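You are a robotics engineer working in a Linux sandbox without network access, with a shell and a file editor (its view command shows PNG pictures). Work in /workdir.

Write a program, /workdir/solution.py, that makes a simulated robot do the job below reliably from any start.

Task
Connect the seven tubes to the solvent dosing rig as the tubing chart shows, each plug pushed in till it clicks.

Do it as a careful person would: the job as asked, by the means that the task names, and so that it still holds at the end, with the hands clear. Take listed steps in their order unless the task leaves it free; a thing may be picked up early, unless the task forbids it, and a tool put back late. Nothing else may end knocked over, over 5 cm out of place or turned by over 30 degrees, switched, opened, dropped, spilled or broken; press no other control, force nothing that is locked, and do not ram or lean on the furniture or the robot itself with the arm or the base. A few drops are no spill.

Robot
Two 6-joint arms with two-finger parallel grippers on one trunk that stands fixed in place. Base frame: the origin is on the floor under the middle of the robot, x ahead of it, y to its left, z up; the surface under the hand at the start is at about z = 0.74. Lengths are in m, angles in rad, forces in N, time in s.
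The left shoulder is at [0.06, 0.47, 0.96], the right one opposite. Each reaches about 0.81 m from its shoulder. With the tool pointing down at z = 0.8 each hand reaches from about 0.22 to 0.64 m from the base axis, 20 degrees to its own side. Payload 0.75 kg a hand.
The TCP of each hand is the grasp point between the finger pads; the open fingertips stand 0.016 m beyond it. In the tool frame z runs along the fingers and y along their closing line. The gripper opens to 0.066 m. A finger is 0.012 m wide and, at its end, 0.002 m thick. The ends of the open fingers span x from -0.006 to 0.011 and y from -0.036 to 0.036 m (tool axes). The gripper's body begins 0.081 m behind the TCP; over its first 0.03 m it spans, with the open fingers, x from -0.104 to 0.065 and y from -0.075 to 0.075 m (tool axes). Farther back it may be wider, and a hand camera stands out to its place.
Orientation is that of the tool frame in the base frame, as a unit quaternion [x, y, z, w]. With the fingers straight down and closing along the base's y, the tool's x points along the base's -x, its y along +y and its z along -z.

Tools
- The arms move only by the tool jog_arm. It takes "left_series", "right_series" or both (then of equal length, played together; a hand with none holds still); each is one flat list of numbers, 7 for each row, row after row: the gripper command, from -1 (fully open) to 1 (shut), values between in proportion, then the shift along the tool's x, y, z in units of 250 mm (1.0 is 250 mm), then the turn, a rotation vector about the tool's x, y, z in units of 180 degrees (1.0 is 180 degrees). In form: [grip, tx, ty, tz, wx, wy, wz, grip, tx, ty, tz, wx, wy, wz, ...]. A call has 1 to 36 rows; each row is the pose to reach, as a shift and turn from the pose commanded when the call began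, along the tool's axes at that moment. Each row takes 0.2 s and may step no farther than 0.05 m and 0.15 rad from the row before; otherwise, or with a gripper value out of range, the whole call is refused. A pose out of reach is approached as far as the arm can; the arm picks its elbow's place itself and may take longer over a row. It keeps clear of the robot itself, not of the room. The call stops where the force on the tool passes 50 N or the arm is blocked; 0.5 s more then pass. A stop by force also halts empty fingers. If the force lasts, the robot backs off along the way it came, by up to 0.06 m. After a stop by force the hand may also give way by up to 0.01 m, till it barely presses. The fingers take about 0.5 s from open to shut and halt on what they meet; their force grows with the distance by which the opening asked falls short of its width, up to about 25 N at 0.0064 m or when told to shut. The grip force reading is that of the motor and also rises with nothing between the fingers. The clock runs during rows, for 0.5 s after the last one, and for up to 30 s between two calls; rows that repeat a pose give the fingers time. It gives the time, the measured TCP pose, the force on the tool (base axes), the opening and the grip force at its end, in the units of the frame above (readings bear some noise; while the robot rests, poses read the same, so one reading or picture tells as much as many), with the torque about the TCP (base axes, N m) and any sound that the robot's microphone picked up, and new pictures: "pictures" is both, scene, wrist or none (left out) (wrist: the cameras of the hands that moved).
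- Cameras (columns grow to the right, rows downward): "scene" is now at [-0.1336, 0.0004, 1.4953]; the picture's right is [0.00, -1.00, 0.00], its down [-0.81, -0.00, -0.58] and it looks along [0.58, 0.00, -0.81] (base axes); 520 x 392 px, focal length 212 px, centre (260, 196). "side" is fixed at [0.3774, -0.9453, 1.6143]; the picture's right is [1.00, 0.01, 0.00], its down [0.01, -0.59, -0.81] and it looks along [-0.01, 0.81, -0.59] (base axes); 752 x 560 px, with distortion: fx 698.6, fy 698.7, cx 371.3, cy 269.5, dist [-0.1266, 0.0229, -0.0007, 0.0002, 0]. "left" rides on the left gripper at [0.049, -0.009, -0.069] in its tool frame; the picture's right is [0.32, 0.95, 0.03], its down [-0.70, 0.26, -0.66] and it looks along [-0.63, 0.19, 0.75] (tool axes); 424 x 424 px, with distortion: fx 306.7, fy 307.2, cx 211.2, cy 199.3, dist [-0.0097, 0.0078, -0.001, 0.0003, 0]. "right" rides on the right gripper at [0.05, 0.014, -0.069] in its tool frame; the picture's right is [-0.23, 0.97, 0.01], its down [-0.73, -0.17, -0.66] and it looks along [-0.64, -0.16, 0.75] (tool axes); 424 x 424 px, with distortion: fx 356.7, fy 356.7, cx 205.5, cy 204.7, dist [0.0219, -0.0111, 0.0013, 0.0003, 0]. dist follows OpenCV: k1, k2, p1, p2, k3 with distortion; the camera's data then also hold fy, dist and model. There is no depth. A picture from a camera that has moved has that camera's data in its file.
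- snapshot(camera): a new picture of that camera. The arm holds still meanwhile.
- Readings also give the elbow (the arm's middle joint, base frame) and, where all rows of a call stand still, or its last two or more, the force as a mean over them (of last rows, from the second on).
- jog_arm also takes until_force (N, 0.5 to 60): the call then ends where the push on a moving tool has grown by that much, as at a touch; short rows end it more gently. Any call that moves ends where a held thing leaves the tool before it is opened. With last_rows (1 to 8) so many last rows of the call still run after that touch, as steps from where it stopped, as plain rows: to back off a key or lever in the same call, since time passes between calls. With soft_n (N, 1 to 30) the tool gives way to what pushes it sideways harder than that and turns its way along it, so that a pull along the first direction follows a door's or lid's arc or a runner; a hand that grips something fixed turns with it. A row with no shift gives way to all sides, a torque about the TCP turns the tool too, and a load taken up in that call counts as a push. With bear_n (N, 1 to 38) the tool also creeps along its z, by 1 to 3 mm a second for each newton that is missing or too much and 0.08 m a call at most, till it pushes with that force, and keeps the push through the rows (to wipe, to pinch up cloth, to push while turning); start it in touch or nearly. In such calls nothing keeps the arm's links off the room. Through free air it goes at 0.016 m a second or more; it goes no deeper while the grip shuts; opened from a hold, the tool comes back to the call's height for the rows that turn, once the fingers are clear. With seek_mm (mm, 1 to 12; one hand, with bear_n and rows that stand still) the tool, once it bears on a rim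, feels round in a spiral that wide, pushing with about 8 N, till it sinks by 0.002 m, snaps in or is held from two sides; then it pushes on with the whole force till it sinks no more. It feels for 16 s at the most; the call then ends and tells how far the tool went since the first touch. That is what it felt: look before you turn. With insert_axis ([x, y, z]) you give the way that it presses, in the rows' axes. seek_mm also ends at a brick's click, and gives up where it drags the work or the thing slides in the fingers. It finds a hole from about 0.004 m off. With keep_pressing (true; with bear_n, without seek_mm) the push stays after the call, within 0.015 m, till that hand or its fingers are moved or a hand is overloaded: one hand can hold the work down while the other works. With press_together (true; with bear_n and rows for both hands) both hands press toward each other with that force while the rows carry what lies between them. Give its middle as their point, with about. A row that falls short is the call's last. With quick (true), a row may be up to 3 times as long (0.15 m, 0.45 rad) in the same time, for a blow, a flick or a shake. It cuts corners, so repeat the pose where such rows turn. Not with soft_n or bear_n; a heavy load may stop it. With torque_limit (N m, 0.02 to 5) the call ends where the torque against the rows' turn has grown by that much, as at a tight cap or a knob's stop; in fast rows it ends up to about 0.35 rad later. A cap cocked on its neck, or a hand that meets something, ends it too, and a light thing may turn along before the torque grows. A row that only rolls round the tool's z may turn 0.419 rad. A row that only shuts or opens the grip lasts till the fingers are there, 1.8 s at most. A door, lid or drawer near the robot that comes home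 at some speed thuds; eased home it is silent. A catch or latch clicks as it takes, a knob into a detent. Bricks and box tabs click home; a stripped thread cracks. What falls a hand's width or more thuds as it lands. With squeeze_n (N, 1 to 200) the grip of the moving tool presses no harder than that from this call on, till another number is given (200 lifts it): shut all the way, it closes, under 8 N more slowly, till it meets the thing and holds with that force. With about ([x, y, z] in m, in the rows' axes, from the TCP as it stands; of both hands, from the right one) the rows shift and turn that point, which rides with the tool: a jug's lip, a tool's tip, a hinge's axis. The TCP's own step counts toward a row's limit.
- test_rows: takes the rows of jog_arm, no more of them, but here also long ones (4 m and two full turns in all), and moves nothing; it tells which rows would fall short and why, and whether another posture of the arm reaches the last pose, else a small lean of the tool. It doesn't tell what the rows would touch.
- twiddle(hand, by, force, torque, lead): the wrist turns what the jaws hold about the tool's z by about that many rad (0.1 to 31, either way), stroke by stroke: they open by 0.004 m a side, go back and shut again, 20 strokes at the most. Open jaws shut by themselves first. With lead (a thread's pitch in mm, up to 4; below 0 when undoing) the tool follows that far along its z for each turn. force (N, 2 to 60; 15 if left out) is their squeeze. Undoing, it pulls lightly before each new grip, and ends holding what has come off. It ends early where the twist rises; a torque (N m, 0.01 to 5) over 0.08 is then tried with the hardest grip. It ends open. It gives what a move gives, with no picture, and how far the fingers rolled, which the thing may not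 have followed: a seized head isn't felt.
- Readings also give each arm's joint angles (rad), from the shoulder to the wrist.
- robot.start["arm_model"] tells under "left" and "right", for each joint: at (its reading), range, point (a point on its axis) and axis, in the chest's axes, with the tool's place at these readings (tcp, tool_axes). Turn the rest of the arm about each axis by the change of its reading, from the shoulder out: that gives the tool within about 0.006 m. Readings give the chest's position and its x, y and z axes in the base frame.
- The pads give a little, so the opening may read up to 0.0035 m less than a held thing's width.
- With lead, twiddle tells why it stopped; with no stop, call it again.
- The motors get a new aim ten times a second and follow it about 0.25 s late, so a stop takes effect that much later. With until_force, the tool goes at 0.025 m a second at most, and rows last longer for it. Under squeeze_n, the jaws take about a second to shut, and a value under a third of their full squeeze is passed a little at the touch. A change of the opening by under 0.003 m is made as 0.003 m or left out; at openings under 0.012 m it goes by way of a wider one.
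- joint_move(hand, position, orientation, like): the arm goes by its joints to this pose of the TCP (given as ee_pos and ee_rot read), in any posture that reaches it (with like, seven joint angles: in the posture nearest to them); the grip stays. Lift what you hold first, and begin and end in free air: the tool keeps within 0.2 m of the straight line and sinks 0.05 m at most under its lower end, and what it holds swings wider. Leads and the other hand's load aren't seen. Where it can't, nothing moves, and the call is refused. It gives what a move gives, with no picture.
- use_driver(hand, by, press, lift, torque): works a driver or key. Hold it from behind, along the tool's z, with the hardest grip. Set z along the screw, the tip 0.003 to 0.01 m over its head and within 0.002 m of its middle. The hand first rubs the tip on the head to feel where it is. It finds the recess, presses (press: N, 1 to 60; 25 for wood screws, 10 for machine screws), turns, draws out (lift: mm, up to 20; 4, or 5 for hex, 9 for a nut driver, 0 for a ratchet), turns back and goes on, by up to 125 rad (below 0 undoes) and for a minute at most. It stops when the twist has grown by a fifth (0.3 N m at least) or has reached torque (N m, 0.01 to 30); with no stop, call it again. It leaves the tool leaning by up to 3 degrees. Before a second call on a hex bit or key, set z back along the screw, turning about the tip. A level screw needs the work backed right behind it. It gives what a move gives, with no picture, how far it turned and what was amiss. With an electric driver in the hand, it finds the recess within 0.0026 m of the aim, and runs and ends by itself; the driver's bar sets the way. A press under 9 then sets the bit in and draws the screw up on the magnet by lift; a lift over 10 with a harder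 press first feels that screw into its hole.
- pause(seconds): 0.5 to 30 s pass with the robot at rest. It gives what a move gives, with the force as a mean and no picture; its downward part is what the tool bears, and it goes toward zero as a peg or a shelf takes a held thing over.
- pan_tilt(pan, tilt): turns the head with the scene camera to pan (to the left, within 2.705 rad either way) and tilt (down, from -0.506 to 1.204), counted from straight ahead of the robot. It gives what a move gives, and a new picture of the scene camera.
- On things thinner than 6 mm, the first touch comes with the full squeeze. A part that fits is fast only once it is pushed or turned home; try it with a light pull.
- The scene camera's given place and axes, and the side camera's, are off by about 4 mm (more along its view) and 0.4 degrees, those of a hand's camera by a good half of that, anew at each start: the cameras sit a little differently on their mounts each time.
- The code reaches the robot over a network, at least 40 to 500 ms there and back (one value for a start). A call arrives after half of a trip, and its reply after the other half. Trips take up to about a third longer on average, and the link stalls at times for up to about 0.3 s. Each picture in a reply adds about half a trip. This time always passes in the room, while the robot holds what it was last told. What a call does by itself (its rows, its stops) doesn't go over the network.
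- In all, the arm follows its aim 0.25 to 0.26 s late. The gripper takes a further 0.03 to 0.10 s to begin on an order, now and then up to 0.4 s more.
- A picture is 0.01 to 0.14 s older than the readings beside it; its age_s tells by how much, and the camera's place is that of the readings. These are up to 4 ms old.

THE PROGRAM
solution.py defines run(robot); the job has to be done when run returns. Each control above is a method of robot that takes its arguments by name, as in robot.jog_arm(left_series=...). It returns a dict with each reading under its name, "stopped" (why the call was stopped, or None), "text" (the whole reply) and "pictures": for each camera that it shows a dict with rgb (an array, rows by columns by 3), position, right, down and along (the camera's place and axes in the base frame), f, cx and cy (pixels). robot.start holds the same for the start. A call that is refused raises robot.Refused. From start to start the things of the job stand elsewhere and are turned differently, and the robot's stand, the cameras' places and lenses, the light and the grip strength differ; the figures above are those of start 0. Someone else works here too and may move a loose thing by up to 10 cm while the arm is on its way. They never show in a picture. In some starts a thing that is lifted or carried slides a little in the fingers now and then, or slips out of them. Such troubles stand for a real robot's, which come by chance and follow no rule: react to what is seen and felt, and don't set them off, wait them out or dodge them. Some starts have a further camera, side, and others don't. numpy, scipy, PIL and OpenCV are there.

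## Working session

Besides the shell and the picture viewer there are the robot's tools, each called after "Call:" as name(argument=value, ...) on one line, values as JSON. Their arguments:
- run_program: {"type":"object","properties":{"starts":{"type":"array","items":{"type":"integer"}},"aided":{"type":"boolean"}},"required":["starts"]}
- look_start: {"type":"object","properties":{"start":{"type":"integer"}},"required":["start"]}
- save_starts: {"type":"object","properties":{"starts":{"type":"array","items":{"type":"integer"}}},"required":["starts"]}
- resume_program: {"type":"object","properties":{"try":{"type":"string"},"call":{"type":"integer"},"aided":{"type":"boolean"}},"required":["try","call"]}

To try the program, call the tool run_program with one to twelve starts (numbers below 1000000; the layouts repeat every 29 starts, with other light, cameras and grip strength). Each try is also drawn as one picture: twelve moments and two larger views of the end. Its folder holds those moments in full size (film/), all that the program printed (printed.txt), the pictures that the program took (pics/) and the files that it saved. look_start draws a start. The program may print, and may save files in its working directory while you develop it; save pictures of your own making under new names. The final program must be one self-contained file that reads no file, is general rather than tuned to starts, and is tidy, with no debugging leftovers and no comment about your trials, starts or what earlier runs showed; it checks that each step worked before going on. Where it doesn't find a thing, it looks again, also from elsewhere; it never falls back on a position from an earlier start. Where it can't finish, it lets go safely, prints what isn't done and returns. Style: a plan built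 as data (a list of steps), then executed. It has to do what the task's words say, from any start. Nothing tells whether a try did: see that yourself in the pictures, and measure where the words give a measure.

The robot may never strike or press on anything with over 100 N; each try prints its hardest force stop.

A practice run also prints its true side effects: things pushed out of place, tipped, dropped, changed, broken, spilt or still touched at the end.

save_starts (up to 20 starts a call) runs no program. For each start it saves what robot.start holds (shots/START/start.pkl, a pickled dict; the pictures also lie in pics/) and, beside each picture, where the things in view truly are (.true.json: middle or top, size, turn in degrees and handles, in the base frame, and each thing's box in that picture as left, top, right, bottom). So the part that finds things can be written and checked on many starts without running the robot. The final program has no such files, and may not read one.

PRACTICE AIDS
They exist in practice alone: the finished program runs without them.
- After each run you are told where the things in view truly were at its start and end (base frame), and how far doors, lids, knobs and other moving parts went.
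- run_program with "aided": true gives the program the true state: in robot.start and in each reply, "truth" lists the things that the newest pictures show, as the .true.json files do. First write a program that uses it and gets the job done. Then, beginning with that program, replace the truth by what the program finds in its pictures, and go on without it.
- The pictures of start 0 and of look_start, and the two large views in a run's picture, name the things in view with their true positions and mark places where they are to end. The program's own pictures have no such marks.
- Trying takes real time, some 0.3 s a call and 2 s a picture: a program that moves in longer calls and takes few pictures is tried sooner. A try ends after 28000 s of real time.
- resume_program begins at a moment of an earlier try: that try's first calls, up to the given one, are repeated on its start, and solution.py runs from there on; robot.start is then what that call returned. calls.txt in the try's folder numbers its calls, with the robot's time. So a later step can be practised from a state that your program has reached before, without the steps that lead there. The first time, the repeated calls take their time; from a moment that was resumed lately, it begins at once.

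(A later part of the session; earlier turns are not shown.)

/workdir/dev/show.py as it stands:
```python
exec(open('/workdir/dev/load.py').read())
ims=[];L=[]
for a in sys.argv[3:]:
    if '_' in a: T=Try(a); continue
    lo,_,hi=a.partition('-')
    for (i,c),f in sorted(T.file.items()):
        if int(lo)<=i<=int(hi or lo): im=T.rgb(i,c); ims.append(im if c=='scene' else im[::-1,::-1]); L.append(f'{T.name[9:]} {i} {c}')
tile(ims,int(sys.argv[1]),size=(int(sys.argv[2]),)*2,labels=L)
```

Call:
run_program(starts=[2,4,15,23], aided=true)

```text
start 2: the program ran to its end; ended at 283 s after 108 calls; force stops 0; side effects: none; picture: runs/010_start2/film.png
truly, at the start (base frame, m): red tube middle [0.347, 0.164, 0.749]; red tube plug middle [0.348, 0.395, 0.751], turned 10.0 degrees; red tube plug middle [0.369, -0.064, 0.751], turned 18.0 degrees; orange tube middle [0.26, 0.029, 0.748]; orange tube plug middle [0.248, 0.246, 0.751], turned 29.0 degrees; orange tube plug middle [0.274, -0.188, 0.751], turned 29.0 degrees; yellow tube middle [0.442, 0.175, 0.748]; yellow tube plug middle [0.454, 0.397, 0.751], turned 3.0 degrees; yellow tube plug middle [0.468, -0.045, 0.751], turned 16.0 degrees; green tube middle [0.327, 0.064, 0.748]; green tube plug middle [0.333, 0.296, 0.751], turned -1.0 degrees; green tube plug middle [0.322, -0.168, 0.751], turned -1.0 degrees; blue tube middle [0.498, 0.139, 0.748]; blue tube plug middle [0.515, 0.363, 0.751], turned -21.0 degrees; blue tube plug middle [0.5, -0.086, 0.751], turned -19.0 degrees; purple tube middle [0.368, 0.263, 0.748]
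truly, at the end (base frame, m): red tube middle [0.396, 0.298, 0.757]; red tube plug middle [0.521, 0.45, 0.79], turned -90.0 degrees; red tube plug middle [0.362, 0.075, 0.751], turned 0.0 degrees; orange tube middle [0.26, 0.029, 0.748]; orange tube plug middle [0.248, 0.246, 0.751], turned 29.0 degrees; orange tube plug middle [0.274, -0.188, 0.751], turned 29.0 degrees; yellow tube middle [0.423, 0.166, 0.757]; yellow tube plug middle [0.52, 0.328, 0.79], turned -91.0 degrees; yellow tube plug middle [0.433, -0.053, 0.751], turned -4.0 degrees; green tube middle [0.313, 0.063, 0.748]; green tube plug middle [0.328, 0.293, 0.751], turned -11.0 degrees; green tube plug middle [0.322, -0.168, 0.751], turned -1.0 degrees; blue tube middle [0.449, 0.136, 0.747]; blue tube plug middle [0.44, 0.367, 0.751], turned -4.0 degrees; blue tube plug middle [0.431, -0.089, 0.754], turned -14.0 degrees; purple tube middle [0.365, 0.126, 0.757]
Not done: ['orange tube to tank 2', 'yellow tube to valve 1', 'red tube to valve 2', 'orange tube to valve 3', 'blue tube to valve 4', 'green tube to valve 5', 'black tube to valve OUT', 'black tube to pump IN', 'green tube to tank 4', 'blue tube to tank 5', 'purple tube to tank 6']

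start 4: the program ran to its end; ended at 249 s after 97 calls; force stops 0; side effects: none; picture: runs/010_start4/film.png
truly, at the start (base frame, m): red tube middle [0.438, 0.21, 0.735]; red tube plug middle [0.49, 0.428, 0.737], turned 18.0 degrees; red tube plug middle [0.398, -0.015, 0.736], turned -1.0 degrees; orange tube middle [0.298, 0.119, 0.733]; orange tube plug middle [0.313, 0.349, 0.736], turned -4.0 degrees; orange tube plug middle [0.285, -0.11, 0.736], turned -9.0 degrees; yellow tube middle [0.473, 0.206, 0.733]; yellow tube plug middle [0.539, 0.406, 0.736], turned -61.0 degrees; yellow tube plug middle [0.449, -0.018, 0.736], turned -25.0 degrees; green tube middle [0.367, -0.016, 0.733]; green tube plug middle [0.389, 0.212, 0.736], turned -3.0 degrees; green tube plug middle [0.398, -0.237, 0.736], turned 27.0 degrees; blue tube middle [0.525, 0.047, 0.733]; blue tube plug middle [0.511, 0.275, 0.736], turned 13.0 degrees; blue tube plug middle [0.485, -0.177, 0.736], turned -20.0 degrees; purple tube middle [0.335, 0.125, 0.733]
truly, at the end (base frame, m): red tube middle [0.45, 0.279, 0.742]; red tube plug middle [0.582, 0.416, 0.773], turned -88.0 degrees; red tube plug middle [0.413, 0.06, 0.736], turned -1.0 degrees; orange tube middle [0.298, 0.119, 0.733]; orange tube plug middle [0.313, 0.349, 0.736], turned -4.0 degrees; orange tube plug middle [0.285, -0.11, 0.736], turned -9.0 degrees; yellow tube middle [0.463, 0.184, 0.743]; yellow tube plug middle [0.574, 0.3, 0.773], turned -94.0 degrees; yellow tube plug middle [0.454, -0.024, 0.736], turned -18.0 degrees; green tube middle [0.36, -0.046, 0.733]; green tube plug middle [0.399, 0.176, 0.736], turned -3.0 degrees; green tube plug middle [0.402, -0.256, 0.736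], turned 36.0 degrees; blue tube middle [0.489, 0.043, 0.733]; blue tube plug middle [0.512, 0.269, 0.736], turned 7.0 degrees; blue tube plug middle [0.423, -0.176, 0.736], turned -18.0 degrees; purple tube middle [0.427, -0.014, 0.747]
Not done: ['orange tube to tank 2', 'yellow tube to valve 1', 'red tube to valve 2', 'orange tube to valve 3', 'blue tube to valve 4', 'green tube to valve 5', 'purple tube to valve 6', 'black tube to valve OUT', 'black tube to pump IN', 'green tube to tank 4', 'blue tube to tank 5']

start 15: the program ran to its end; ended at 264 s after 112 calls; force stops 0; side effects: none; picture: runs/010_start15/film.png
truly, at the start (base frame, m): red tube middle [0.448, 0.171, 0.736]; red tube plug middle [0.469, 0.383, 0.738], turned 22.0 degrees; red tube plug middle [0.341, -0.029, 0.739], turned -28.0 degrees; orange tube middle [0.281, 0.005, 0.735]; orange tube plug middle [0.256, 0.235, 0.738], turned 14.0 degrees; orange tube plug middle [0.278, -0.226, 0.738], turned -2.0 degrees; yellow tube middle [0.537, 0.152, 0.736]; yellow tube plug middle [0.563, 0.38, 0.738], turned -7.0 degrees; yellow tube plug middle [0.458, -0.057, 0.738], turned -42.0 degrees; green tube middle [0.372, 0.046, 0.735]; green tube plug middle [0.386, 0.278, 0.738], turned -3.0 degrees; green tube plug middle [0.358, -0.185, 0.738], turned -3.0 degrees; blue tube middle [0.539, 0.089, 0.736]; blue tube plug middle [0.542, 0.319, 0.739], turned 6.0 degrees; blue tube plug middle [0.506, -0.14, 0.738], turned -11.0 degrees; purple tube middle [0.306, 0.084, 0.735]
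truly, at the end (base frame, m): red tube middle [0.481, 0.237, 0.749]; red tube plug middle [0.445, 0.419, 0.738], turned 13.0 degrees; red tube plug middle [0.555, 0.192, 0.777], turned 88.0 degrees; orange tube middle [0.281, 0.005, 0.735]; orange tube plug middle [0.256, 0.235, 0.738], turned 14.0 degrees; orange tube plug middle [0.278, -0.226, 0.738], turned -2.0 degrees; yellow tube middle [0.512, 0.163, 0.736]; yellow tube plug middle [0.478, 0.388, 0.738], turned 15.0 degrees; yellow tube plug middle [0.464, -0.053, 0.738], turned -33.0 degrees; green tube middle [0.406, 0.043, 0.743]; green tube plug middle [0.386, 0.264, 0.738], turned -7.0 degrees; green tube plug middle [0.531, -0.11, 0.777], turned 87.0 degrees; blue tube middle [0.513, 0.106, 0.736]; blue tube plug middle [0.485, 0.327, 0.739], turned 26.0 degrees; blue tube plug middle [0.457, -0.114, 0.738], turned -23.0 degrees; purple tube middle [0.44, -0.075, 0.757]
Not done: ['red tube to tank 1', 'orange tube to tank 2', 'yellow tube to tank 3', 'yellow tube to valve 1', 'orange tube to valve 3', 'blue tube to valve 4', 'green tube to valve 5', 'black tube to valve OUT', 'black tube to pump IN', 'blue tube to tank 5']

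start 23: the program ran to its end; ended at 236 s after 95 calls; force stops 0; side effects: none; picture: runs/010_start23/film.png
truly, at the start (base frame, m): red tube middle [0.423, 0.192, 0.753]; red tube plug middle [0.388, 0.393, 0.756], turned 44.0 degrees; red tube plug middle [0.423, -0.028, 0.755], turned 23.0 degrees; orange tube middle [0.341, 0.002, 0.752]; orange tube plug middle [0.267, 0.22, 0.755], turned 9.0 degrees; orange tube plug middle [0.411, -0.215, 0.755], turned 3.0 degrees; yellow tube middle [0.482, 0.175, 0.752]; yellow tube plug middle [0.488, 0.362, 0.755], turned -73.0 degrees; yellow tube plug middle [0.444, -0.034, 0.755], turned -33.0 degrees; green tube middle [0.363, 0.129, 0.753]; green tube plug middle [0.382, 0.351, 0.755], turned 2.0 degrees; green tube plug middle [0.287, -0.078, 0.755], turned -12.0 degrees; blue tube middle [0.56, 0.101, 0.752]; blue tube plug middle [0.555, 0.333, 0.755], turned 1.0 degrees; blue tube plug middle [0.564, -0.13, 0.755], turned 1.0 degrees; purple tube middle [0.341, 0.25, 0.752]
truly, at the end (base frame, m): red tube middle [0.424, 0.338, 0.758]; red tube plug middle [0.549, 0.455, 0.793], turned -88.0 degrees; red tube plug middle [0.433, 0.126, 0.755], turned 12.0 degrees; orange tube middle [0.341, 0.002, 0.752]; orange tube plug middle [0.267, 0.22, 0.755], turned 9.0 degrees; orange tube plug middle [0.411, -0.215, 0.755], turned 3.0 degrees; yellow tube middle [0.49, 0.168, 0.759]; yellow tube plug middle [0.551, 0.335, 0.793], turned -85.0 degrees; yellow tube plug middle [0.445, -0.038, 0.755], turned -41.0 degrees; green tube middle [0.363, 0.129, 0.753]; green tube plug middle [0.382, 0.351, 0.755], turned 2.0 degrees; green tube plug middle [0.287, -0.078, 0.755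], turned -12.0 degrees; blue tube middle [0.56, 0.102, 0.752]; blue tube plug middle [0.555, 0.333, 0.755], turned 1.0 degrees; blue tube plug middle [0.564, -0.13, 0.755], turned 1.0 degrees; purple tube middle [0.341, 0.25, 0.752]
Not done: ['orange tube to tank 2', 'yellow tube to valve 1', 'red tube to valve 2', 'orange tube to valve 3', 'blue tube to valve 4', 'green tube to valve 5', 'purple tube to valve 6', 'black tube to valve OUT', 'black tube to pump IN', 'green tube to tank 4', 'blue tube to tank 5', 'purple tube to tank 6']
```

```bash
cd /workdir; cut -c1-150 runs/010_start4/out.txt | tail -n +4; for s in 2 15 23; do echo == $s; grep -E "MOVE|SETB|raked|gripped|probe|push|REF|Trace" runs/010_start$s/out.txt | cut -c1-110; done
```

```text
[22 48.6] chart None
[23 50.9] chart None
[24 53.5] chart None
[25 56.2] chart None
[27 65.4] chart ('red', 'orange', 'yellow', 'yellow', 'red', 'orange', 'blue', 'green', 'purple', 'black', 'black', 'green', 'blue', 'purple')
[28 70.5] survey 0 14 of 14
[28 70.5] MOVE rake blue tube to tank 5 right -0.87 [ -65. -292.] -105
[29 77.0] close blue [-1.  -2.6  0. ] -2 match 0.9 crowd 0.24
[32 81.0] lowered [ 0.9 -0.7  0.6] [ 0.1 -0.3  0.1] [-5.2, -4.0, 5.7]
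[33 83.1] raked [-67.1  -1.4   0.7] [5.6, 2.3, 0.9]
[35 88.0] survey 0 13 of 14
[35 88.0] MOVE insert yellow tube to tank 3 left 0.21 [-54. 301.] 35
[37 96.0] close yellow [ -0.2 -10.7   0. ] 0 match 0.95 crowd 0.04
[40 100.2] lowered [ 0.6 -1.4  0.5] [ 0.3 -0.1 -0. ] [-4.2, -0.7, 6.7]
[41 101.7] gripped yellow table 0.4 mid [ 2.5  0.2 13. ] pitch 30.1 gap 0.0112 22.0
[43 105.2] drawn yellow 2 [-16.1   0.6   8.2] 0.0112
[44 106.8]   lined [-4.7 -0.6  9.1]
[45 110.0]  probe [0. 9.] False [0.6 0.  5.8] [-10.9, 1.9, 2.4] 0.0112
[46 111.5]   lined [-4.2 -0.2 -0.5]
[47 114.8]  probe [0. 0.] False [4.3 0.5 0.3] [-7.7, 0.8, 2.8] 0.0112
[48 117.3]  push 13 [7.5 0.4 0.3] [-13.8, 1.9, 0.3] 0.0112
[49 119.8]    !! jog_arm  snap
[49 119.8]  push 19 [10.1  0.5  0.1] [-22.0, 2.9, 0.4] 0.0112
[50 121.0]  slack [9.9 0.4 0.2]
[53 126.8] survey 0 13 of 13
[53 126.8] MOVE insert red tube to tank 1 left 0.29 [-103.  310.] 108
[54 137.3] close red [-2.2  1.   0. ] 1 match 0.91 crowd 0.0
[57 141.4] lowered [-1.3 -2.3  0.6] [ 0.4  0.3 -0.3] [-0.8, 0.1, 1.4]
[58 142.9] gripped red table 0.5 mid [-0.6  1.4 13.9] pitch 24.9 gap 0.0112 22.6
[60 148.6] drawn red 0 [-16.3  -0.7   8.7] 0.0112
[61 150.1]   lined [-4.8  0.7  8.7]
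[62 153.4]  probe [0. 9.] False [-0.   0.9  5.7] [-15.7, 0.4, 3.4] 0.0112
[63 154.9]   lined [-3.5 -0.2 -0.9]
[64 156.4]   lined [-4.2 -0.3  1.1]
[65 157.9]   lined [-3.4 -0.1 -0. ]
[66 161.2]  probe [0. 0.] False [ 3.1  0.9 -0.6] [-8.9, 0.7, 2.8] 0.0112
[67 163.8]  push 13 [ 5.5  0.8 -0.6] [-15.6, 0.6, 1.5] 0.0112
[68 166.2]    !! jog_arm  snap
[68 166.2]  push 19 [ 9.4  0.7 -0.3] [-21.2, 0.6, 0.1] 0.0112
[69 167.3]  slack [ 9.3  0.7 -0.3]
[72 173.4] survey 0 12 of 12
[72 173.4] MOVE rake red tube to valve 2 left -0.94 [  3. 300.] -2
[73 179.6] close red [ 4. -0.  0.] 0 match 0.74 crowd 0.12
[73 179.6] SETBACK red tube to valve 2 the plug can't be taken as it lies
[74 182.9] survey 0 12 of 12
[74 182.9] MOVE rake red tube to valve 2 left 0.27 [  3. 300.] -2
[75 190.4] close red [ 0.2 -1.   0. ] 1 match 0.84 crowd 0.08
[75 190.4] SETBACK red tube to valve 2 the plug can't be taken as it lies
[76 194.4] survey 0 12 of 12
[76 194.4] MOVE insert purple tube to tank 6 right 0.63 [-234. -235.] -99
[78 205.1] close purple [-1.   2.6  0. ] 0 match 0.87 crowd 0.2
[81 209.2] lowered [-0.1 -0.9  1.3] [0.2 0.1 0.2] [-3.3, -4.8, 7.3]
[82 210.6] gripped purple table 1.2 mid [-0.3  4.2 14.2] pitch 30.0 gap 0.0112 22.0
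[84 216.0] drawn purple 13 [-15.8   0.3   8.7] 0.0112
[85 217.6]   lined [-4.9 -0.4  7.9]
[86 220.8]  probe [0. 9.] False [1.  1.2 8.1] [-9.6, -1.5, 1.7] 0.0112
[87 222.4]   lined [-3.6 -0.6  0. ]
[88 225.8]  probe [0. 0.] False [ 3.7  0.3 -0.1] [-7.5, -2.8, -0.2] 0.0112
[89 228.5]  push 13 [ 5.9 -0.2 -0.8] [-14.9, -2.1, 2.7] 0.0112
[90 231.0]    !! jog_arm  snap
[90 231.0]  push 19 [10.1 -0.  -0.6] [-19.9, -0.6, 2.2] 0.0112
[91 232.0]  slack [ 9.9 -0.1 -0.5]
[94 238.1] survey 0 10 of 11
[94 238.1] MOVE rake yellow tube to valve 1 left -1.02 [ 13. 249.] 1
[96 246.5] SETBACK yellow tube to valve 1 the plug isn't where it was seen
[97 249.2] cpu 36.88897054
== 2
[23 58.0] MOVE rake blue tube to tank 5 right -0.95 [ -25. -207.] -108
[29 73.8] raked [-65.4  -3.6   4.5] [4.9, 2.0, 4.4]
[31 79.2] MOVE rake blue tube to valve 4 left -0.66 [-20. 228.] 80
[37 94.0] raked [-73.4   1.7   0.8] [3.2, -1.5, -1.4]
[39 100.7] MOVE insert yellow tube to tank 3 left 0.17 [-86. 256.] 72
[44 116.0] gripped yellow table 0.6 mid [ 0.2 -0.7 13.6] pitch 30.4 gap 0.0115 32.8
[48 126.1]  probe [0. 9.] False [ 1.  -0.2  6.9] [-9.8, 1.2, 3.3] 0.0115
[50 131.3]  probe [0. 0.] False [4.5 0.5 0.3] [-9.1, 2.5, 7.2] 0.0115
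[51 134.3]  push 13 [6.3 0.3 0.2] [-17.5, -0.1, 2.0] 0.0115
[52 136.9]  push 19 [10.   0.2 -0.1] [-18.0, -0.5, -1.1] 0.0115
[56 144.7] MOVE insert red tube to tank 1 left 0.44 [-174.  248.] 101
[61 159.8] gripped red table 0.3 mid [-1.9 -0.8 14.2] pitch 25.2 gap 0.0118 32.8
[65 171.0]  probe [0. 9.] False [1.7 0.8 6.8] [-10.1, -0.4, 3.7] 0.0115
[68 178.0]  probe [0. 0.] False [3.2 0.4 0. ] [-6.1, -0.5, 0.0] 0.0115
[69 180.8]  push 13 [ 5.1  0.4 -0.1] [-15.8, -0.8, 0.0] 0.0115
[70 183.4]  push 19 [ 6.9  0.2 -0.1] [-19.4, 0.8, 0.1] 0.0115
[71 186.0]  push 25 [10.5  0.4 -0.3] [-24.5, -0.1, -3.3] 0.0115
[75 193.8] MOVE rake red tube to valve 2 left -1.03 [ 13. 301.] -1
[80 207.4] raked [-73.4   0.1   2.1] [3.2, 0.5, -1.3]
[82 214.8] MOVE insert purple tube to valve 6 left 0.52 [-108.  337.] 91
[87 229.6] gripped purple table 0.6 mid [-0.8  0.4 14.4] pitch 30.3 gap 0.0115 33.1
[91 240.2]  probe [0. 9.] False [ 0.2 -2.5  6.4] [-7.8, 2.4, 0.2] 0.0115
[93 245.3]  probe [0. 0.] False [ 3.  -0.2 -1.6] [-4.6, 2.0, 0.8] 0.0115
[94 248.1]  push 13 [ 4.8  0.3 -1.7] [-16.5, 2.5, 1.6] 0.0115
[95 250.7]  push 19 [ 5.7  0.1 -1.8] [-22.8, 4.5, 3.0] 0.0115
[96 253.3]  push 25 [ 6.5  0.  -1.9] [-28.9, 6.4, 3.2] 0.0115
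[97 255.9]  push 31 [ 9.5 -0.1 -1.4] [-33.2, 4.6, 1.1] 0.0115
[101 263.8] MOVE rake red tube to valve 2 left 0.18 [ 11. 301.] -1
[106 277.6] raked [-73.7   1.1   1. ] [2.9, 0.1, -2.4]
== 15
[23 51.9] MOVE rake yellow tube to tank 3 left -0.96 [-17. 279.] 87
[28 64.5] raked [-71.6   7.7   2.9] [3.0, 0.1, 0.7]
[30 71.9] MOVE rake black tube to pump IN right -0.62 [ -40. -270.] -119
[36 85.0] raked [-67.1  -2.8   1.2] [5.5, 1.2, 1.5]
[38 90.0] MOVE insert green tube to tank 4 right 0.39 [-171. -271.] -89
[43 103.7] gripped green table 1.1 mid [ 0.3  2.  13.6] pitch 30.3 gap 0.0118 24.8
[47 113.7]  probe [0. 9.] False [0.8 1.5 6.4] [-5.9, -0.3, 0.1] 0.0118
[49 118.4]  probe [0. 0.] False [3.5 0.1 0.1] [-5.5, -2.4, 1.9] 0.0118
[50 120.9]  push 13 [ 5.4 -0.1 -0.4] [-16.0, -3.1, 2.2] 0.0118
[51 123.3]  push 19 [ 9.7  0.2 -0.2] [-18.3, -1.1, -1.3] 0.0118
[55 130.1] MOVE insert purple tube to tank 6 right 0.45 [-213. -238.] -83
[60 143.2] gripped purple table 1.3 mid [-1.5  1.4 14.7] pitch 29.8 gap 0.0118 24.9
[64 152.7]  probe [0. 9.] False [0.3 0.3 5.8] [-8.9, -1.2, -0.1] 0.0118
[66 157.4]  probe [0. 0.] False [ 3.7 -0.2  0.1] [-6.9, 0.1, 0.2] 0.0118
[67 159.9]  push 13 [ 5.5 -0.3 -0.1] [-14.3, -1.5, 1.4] 0.0118
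[68 162.3]  push 19 [ 7.6 -0.3 -0.1] [-20.2, -2.1, 0.3] 0.0118
[69 164.9]  push 25 [10.7 -0.1  0. ] [-22.4, 2.0, -2.9] 0.0118
[73 171.9] MOVE insert purple tube to valve 6 left 0.59 [-233.   31.] 99
[79 186.7] gripped purple table 0.9 mid [ 0.7 -0.1 13.6] pitch 30.2 gap 0.0118 25.3
[83 196.8]  probe [0. 9.] False [ 0.6 -3.3  6.8] [-6.5, 0.8, 0.3] 0.0118
[85 201.5]  probe [0. 0.] False [ 3.5 -0.1 -0.1] [-6.6, 1.8, 0.8] 0.0118
[86 204.0]  push 13 [ 6.1 -0.4 -0.4] [-15.1, 4.4, 2.7] 0.0118
[87 206.4]  push 19 [ 9.4 -0.4 -0.5] [-20.2, 6.5, 1.2] 0.0118
[91 213.4] MOVE insert red tube to valve 2 left 0.65 [-171. -146.] -114
[96 224.6] gripped red table 1.2 mid [ 0.3 -2.3 13.9] pitch 30.3 gap 0.0118 25.2
[100 234.9]  probe [0. 9.] False [ 1.4 -0.7  8. ] [-9.1, 2.9, 1.0] 0.0118
[103 241.3]  probe [0. 0.] False [ 3.9 -0.2 -0.9] [-8.4, 2.1, 1.3] 0.0118
[104 243.8]  push 13 [ 6.5 -0.3 -1.2] [-17.3, 3.0, 1.2] 0.0118
[105 246.2]  push 19 [10.5 -0.4 -1.1] [-22.9, 4.1, 2.7] 0.0118
[109 253.3] MOVE rake green tube to valve 5 right 0.34 [  12. -248.] -4
[111 260.3] SETBACK green tube to valve 5 the plug isn't where it was seen
== 23
[23 55.5] MOVE rake blue tube to tank 5 right -0.74 [  -5. -260.] -90
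[29 70.6] raked [-63.9 -10.2   0.7] [6.3, 2.2, 1.7]
[31 76.0] MOVE rake blue tube to valve 4 left -0.14 [ -8. 191.] 91
[37 90.3] raked [-72.4   1.9   0.6] [2.5, -1.7, 0.1]
[39 96.6] MOVE insert yellow tube to tank 3 left 0.15 [-73. 216.] 16
[44 108.8] gripped yellow table 2.0 mid [ 2.8  2.9 12.7] pitch 30.5 gap 0.0116 32.9
[48 117.2]  probe [0. 9.] False [ 0.7 -0.4  7.5] [-14.8, 1.8, 5.4] 0.0114
[52 125.4]  probe [0. 0.] False [3.5 0.4 0.2] [-7.9, 2.2, 5.1] 0.0114
[53 128.1]  push 13 [4.8 0.4 0.6] [-11.9, 1.3, -0.8] 0.0114
[54 130.6]  push 19 [6.7 0.5 0.7] [-16.3, 0.2, 0.9] 0.0114
[55 133.1]  push 25 [10.2  0.6  0.9] [-21.5, -0.6, -3.1] 0.0114
[59 140.5] MOVE insert red tube to tank 1 left 0.43 [-171.  256.] 128
[64 155.2] gripped red table 0.0 mid [ 0.1  1.3 13.3] pitch 25.0 gap 0.0114 32.8
[68 166.7]  probe [0. 9.] False [-0.1  0.3  7.2] [-11.0, -1.1, 3.2] 0.0112
[71 173.3]  probe [0. 0.] False [ 3.7  0.1 -0.3] [-9.7, -0.1, 2.3] 0.0112
[72 175.9]  push 13 [ 6.6  0.2 -0.5] [-19.1, -1.2, 4.2] 0.0112
[73 178.4]  push 19 [10.3  0.3 -0.4] [-22.7, -0.1, 4.1] 0.0112
[77 185.8] MOVE rake red tube to valve 2 left -0.62 [ 11. 300.] 0
[82 198.6] raked [-71.8  -1.1   2. ] [3.5, -0.9, -1.2]
[84 205.9] MOVE rake blue tube to tank 5 right 0.56 [  -5. -260.] -89
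[90 219.9] raked [-63.4 -10.3   0.4] [7.4, 3.0, 2.4]
[92 225.0] MOVE rake yellow tube to valve 1 left -0.89 [ 12. 248.] 5
[94 232.1] SETBACK yellow tube to valve 1 the plug isn't where it was seen
```

```bash
cd /workdir; python3 dev/show.py 3 500 010_start23 25 33 010_start4 22 010_start15 109 010_start2 31-33
```

```text
(no output)
```

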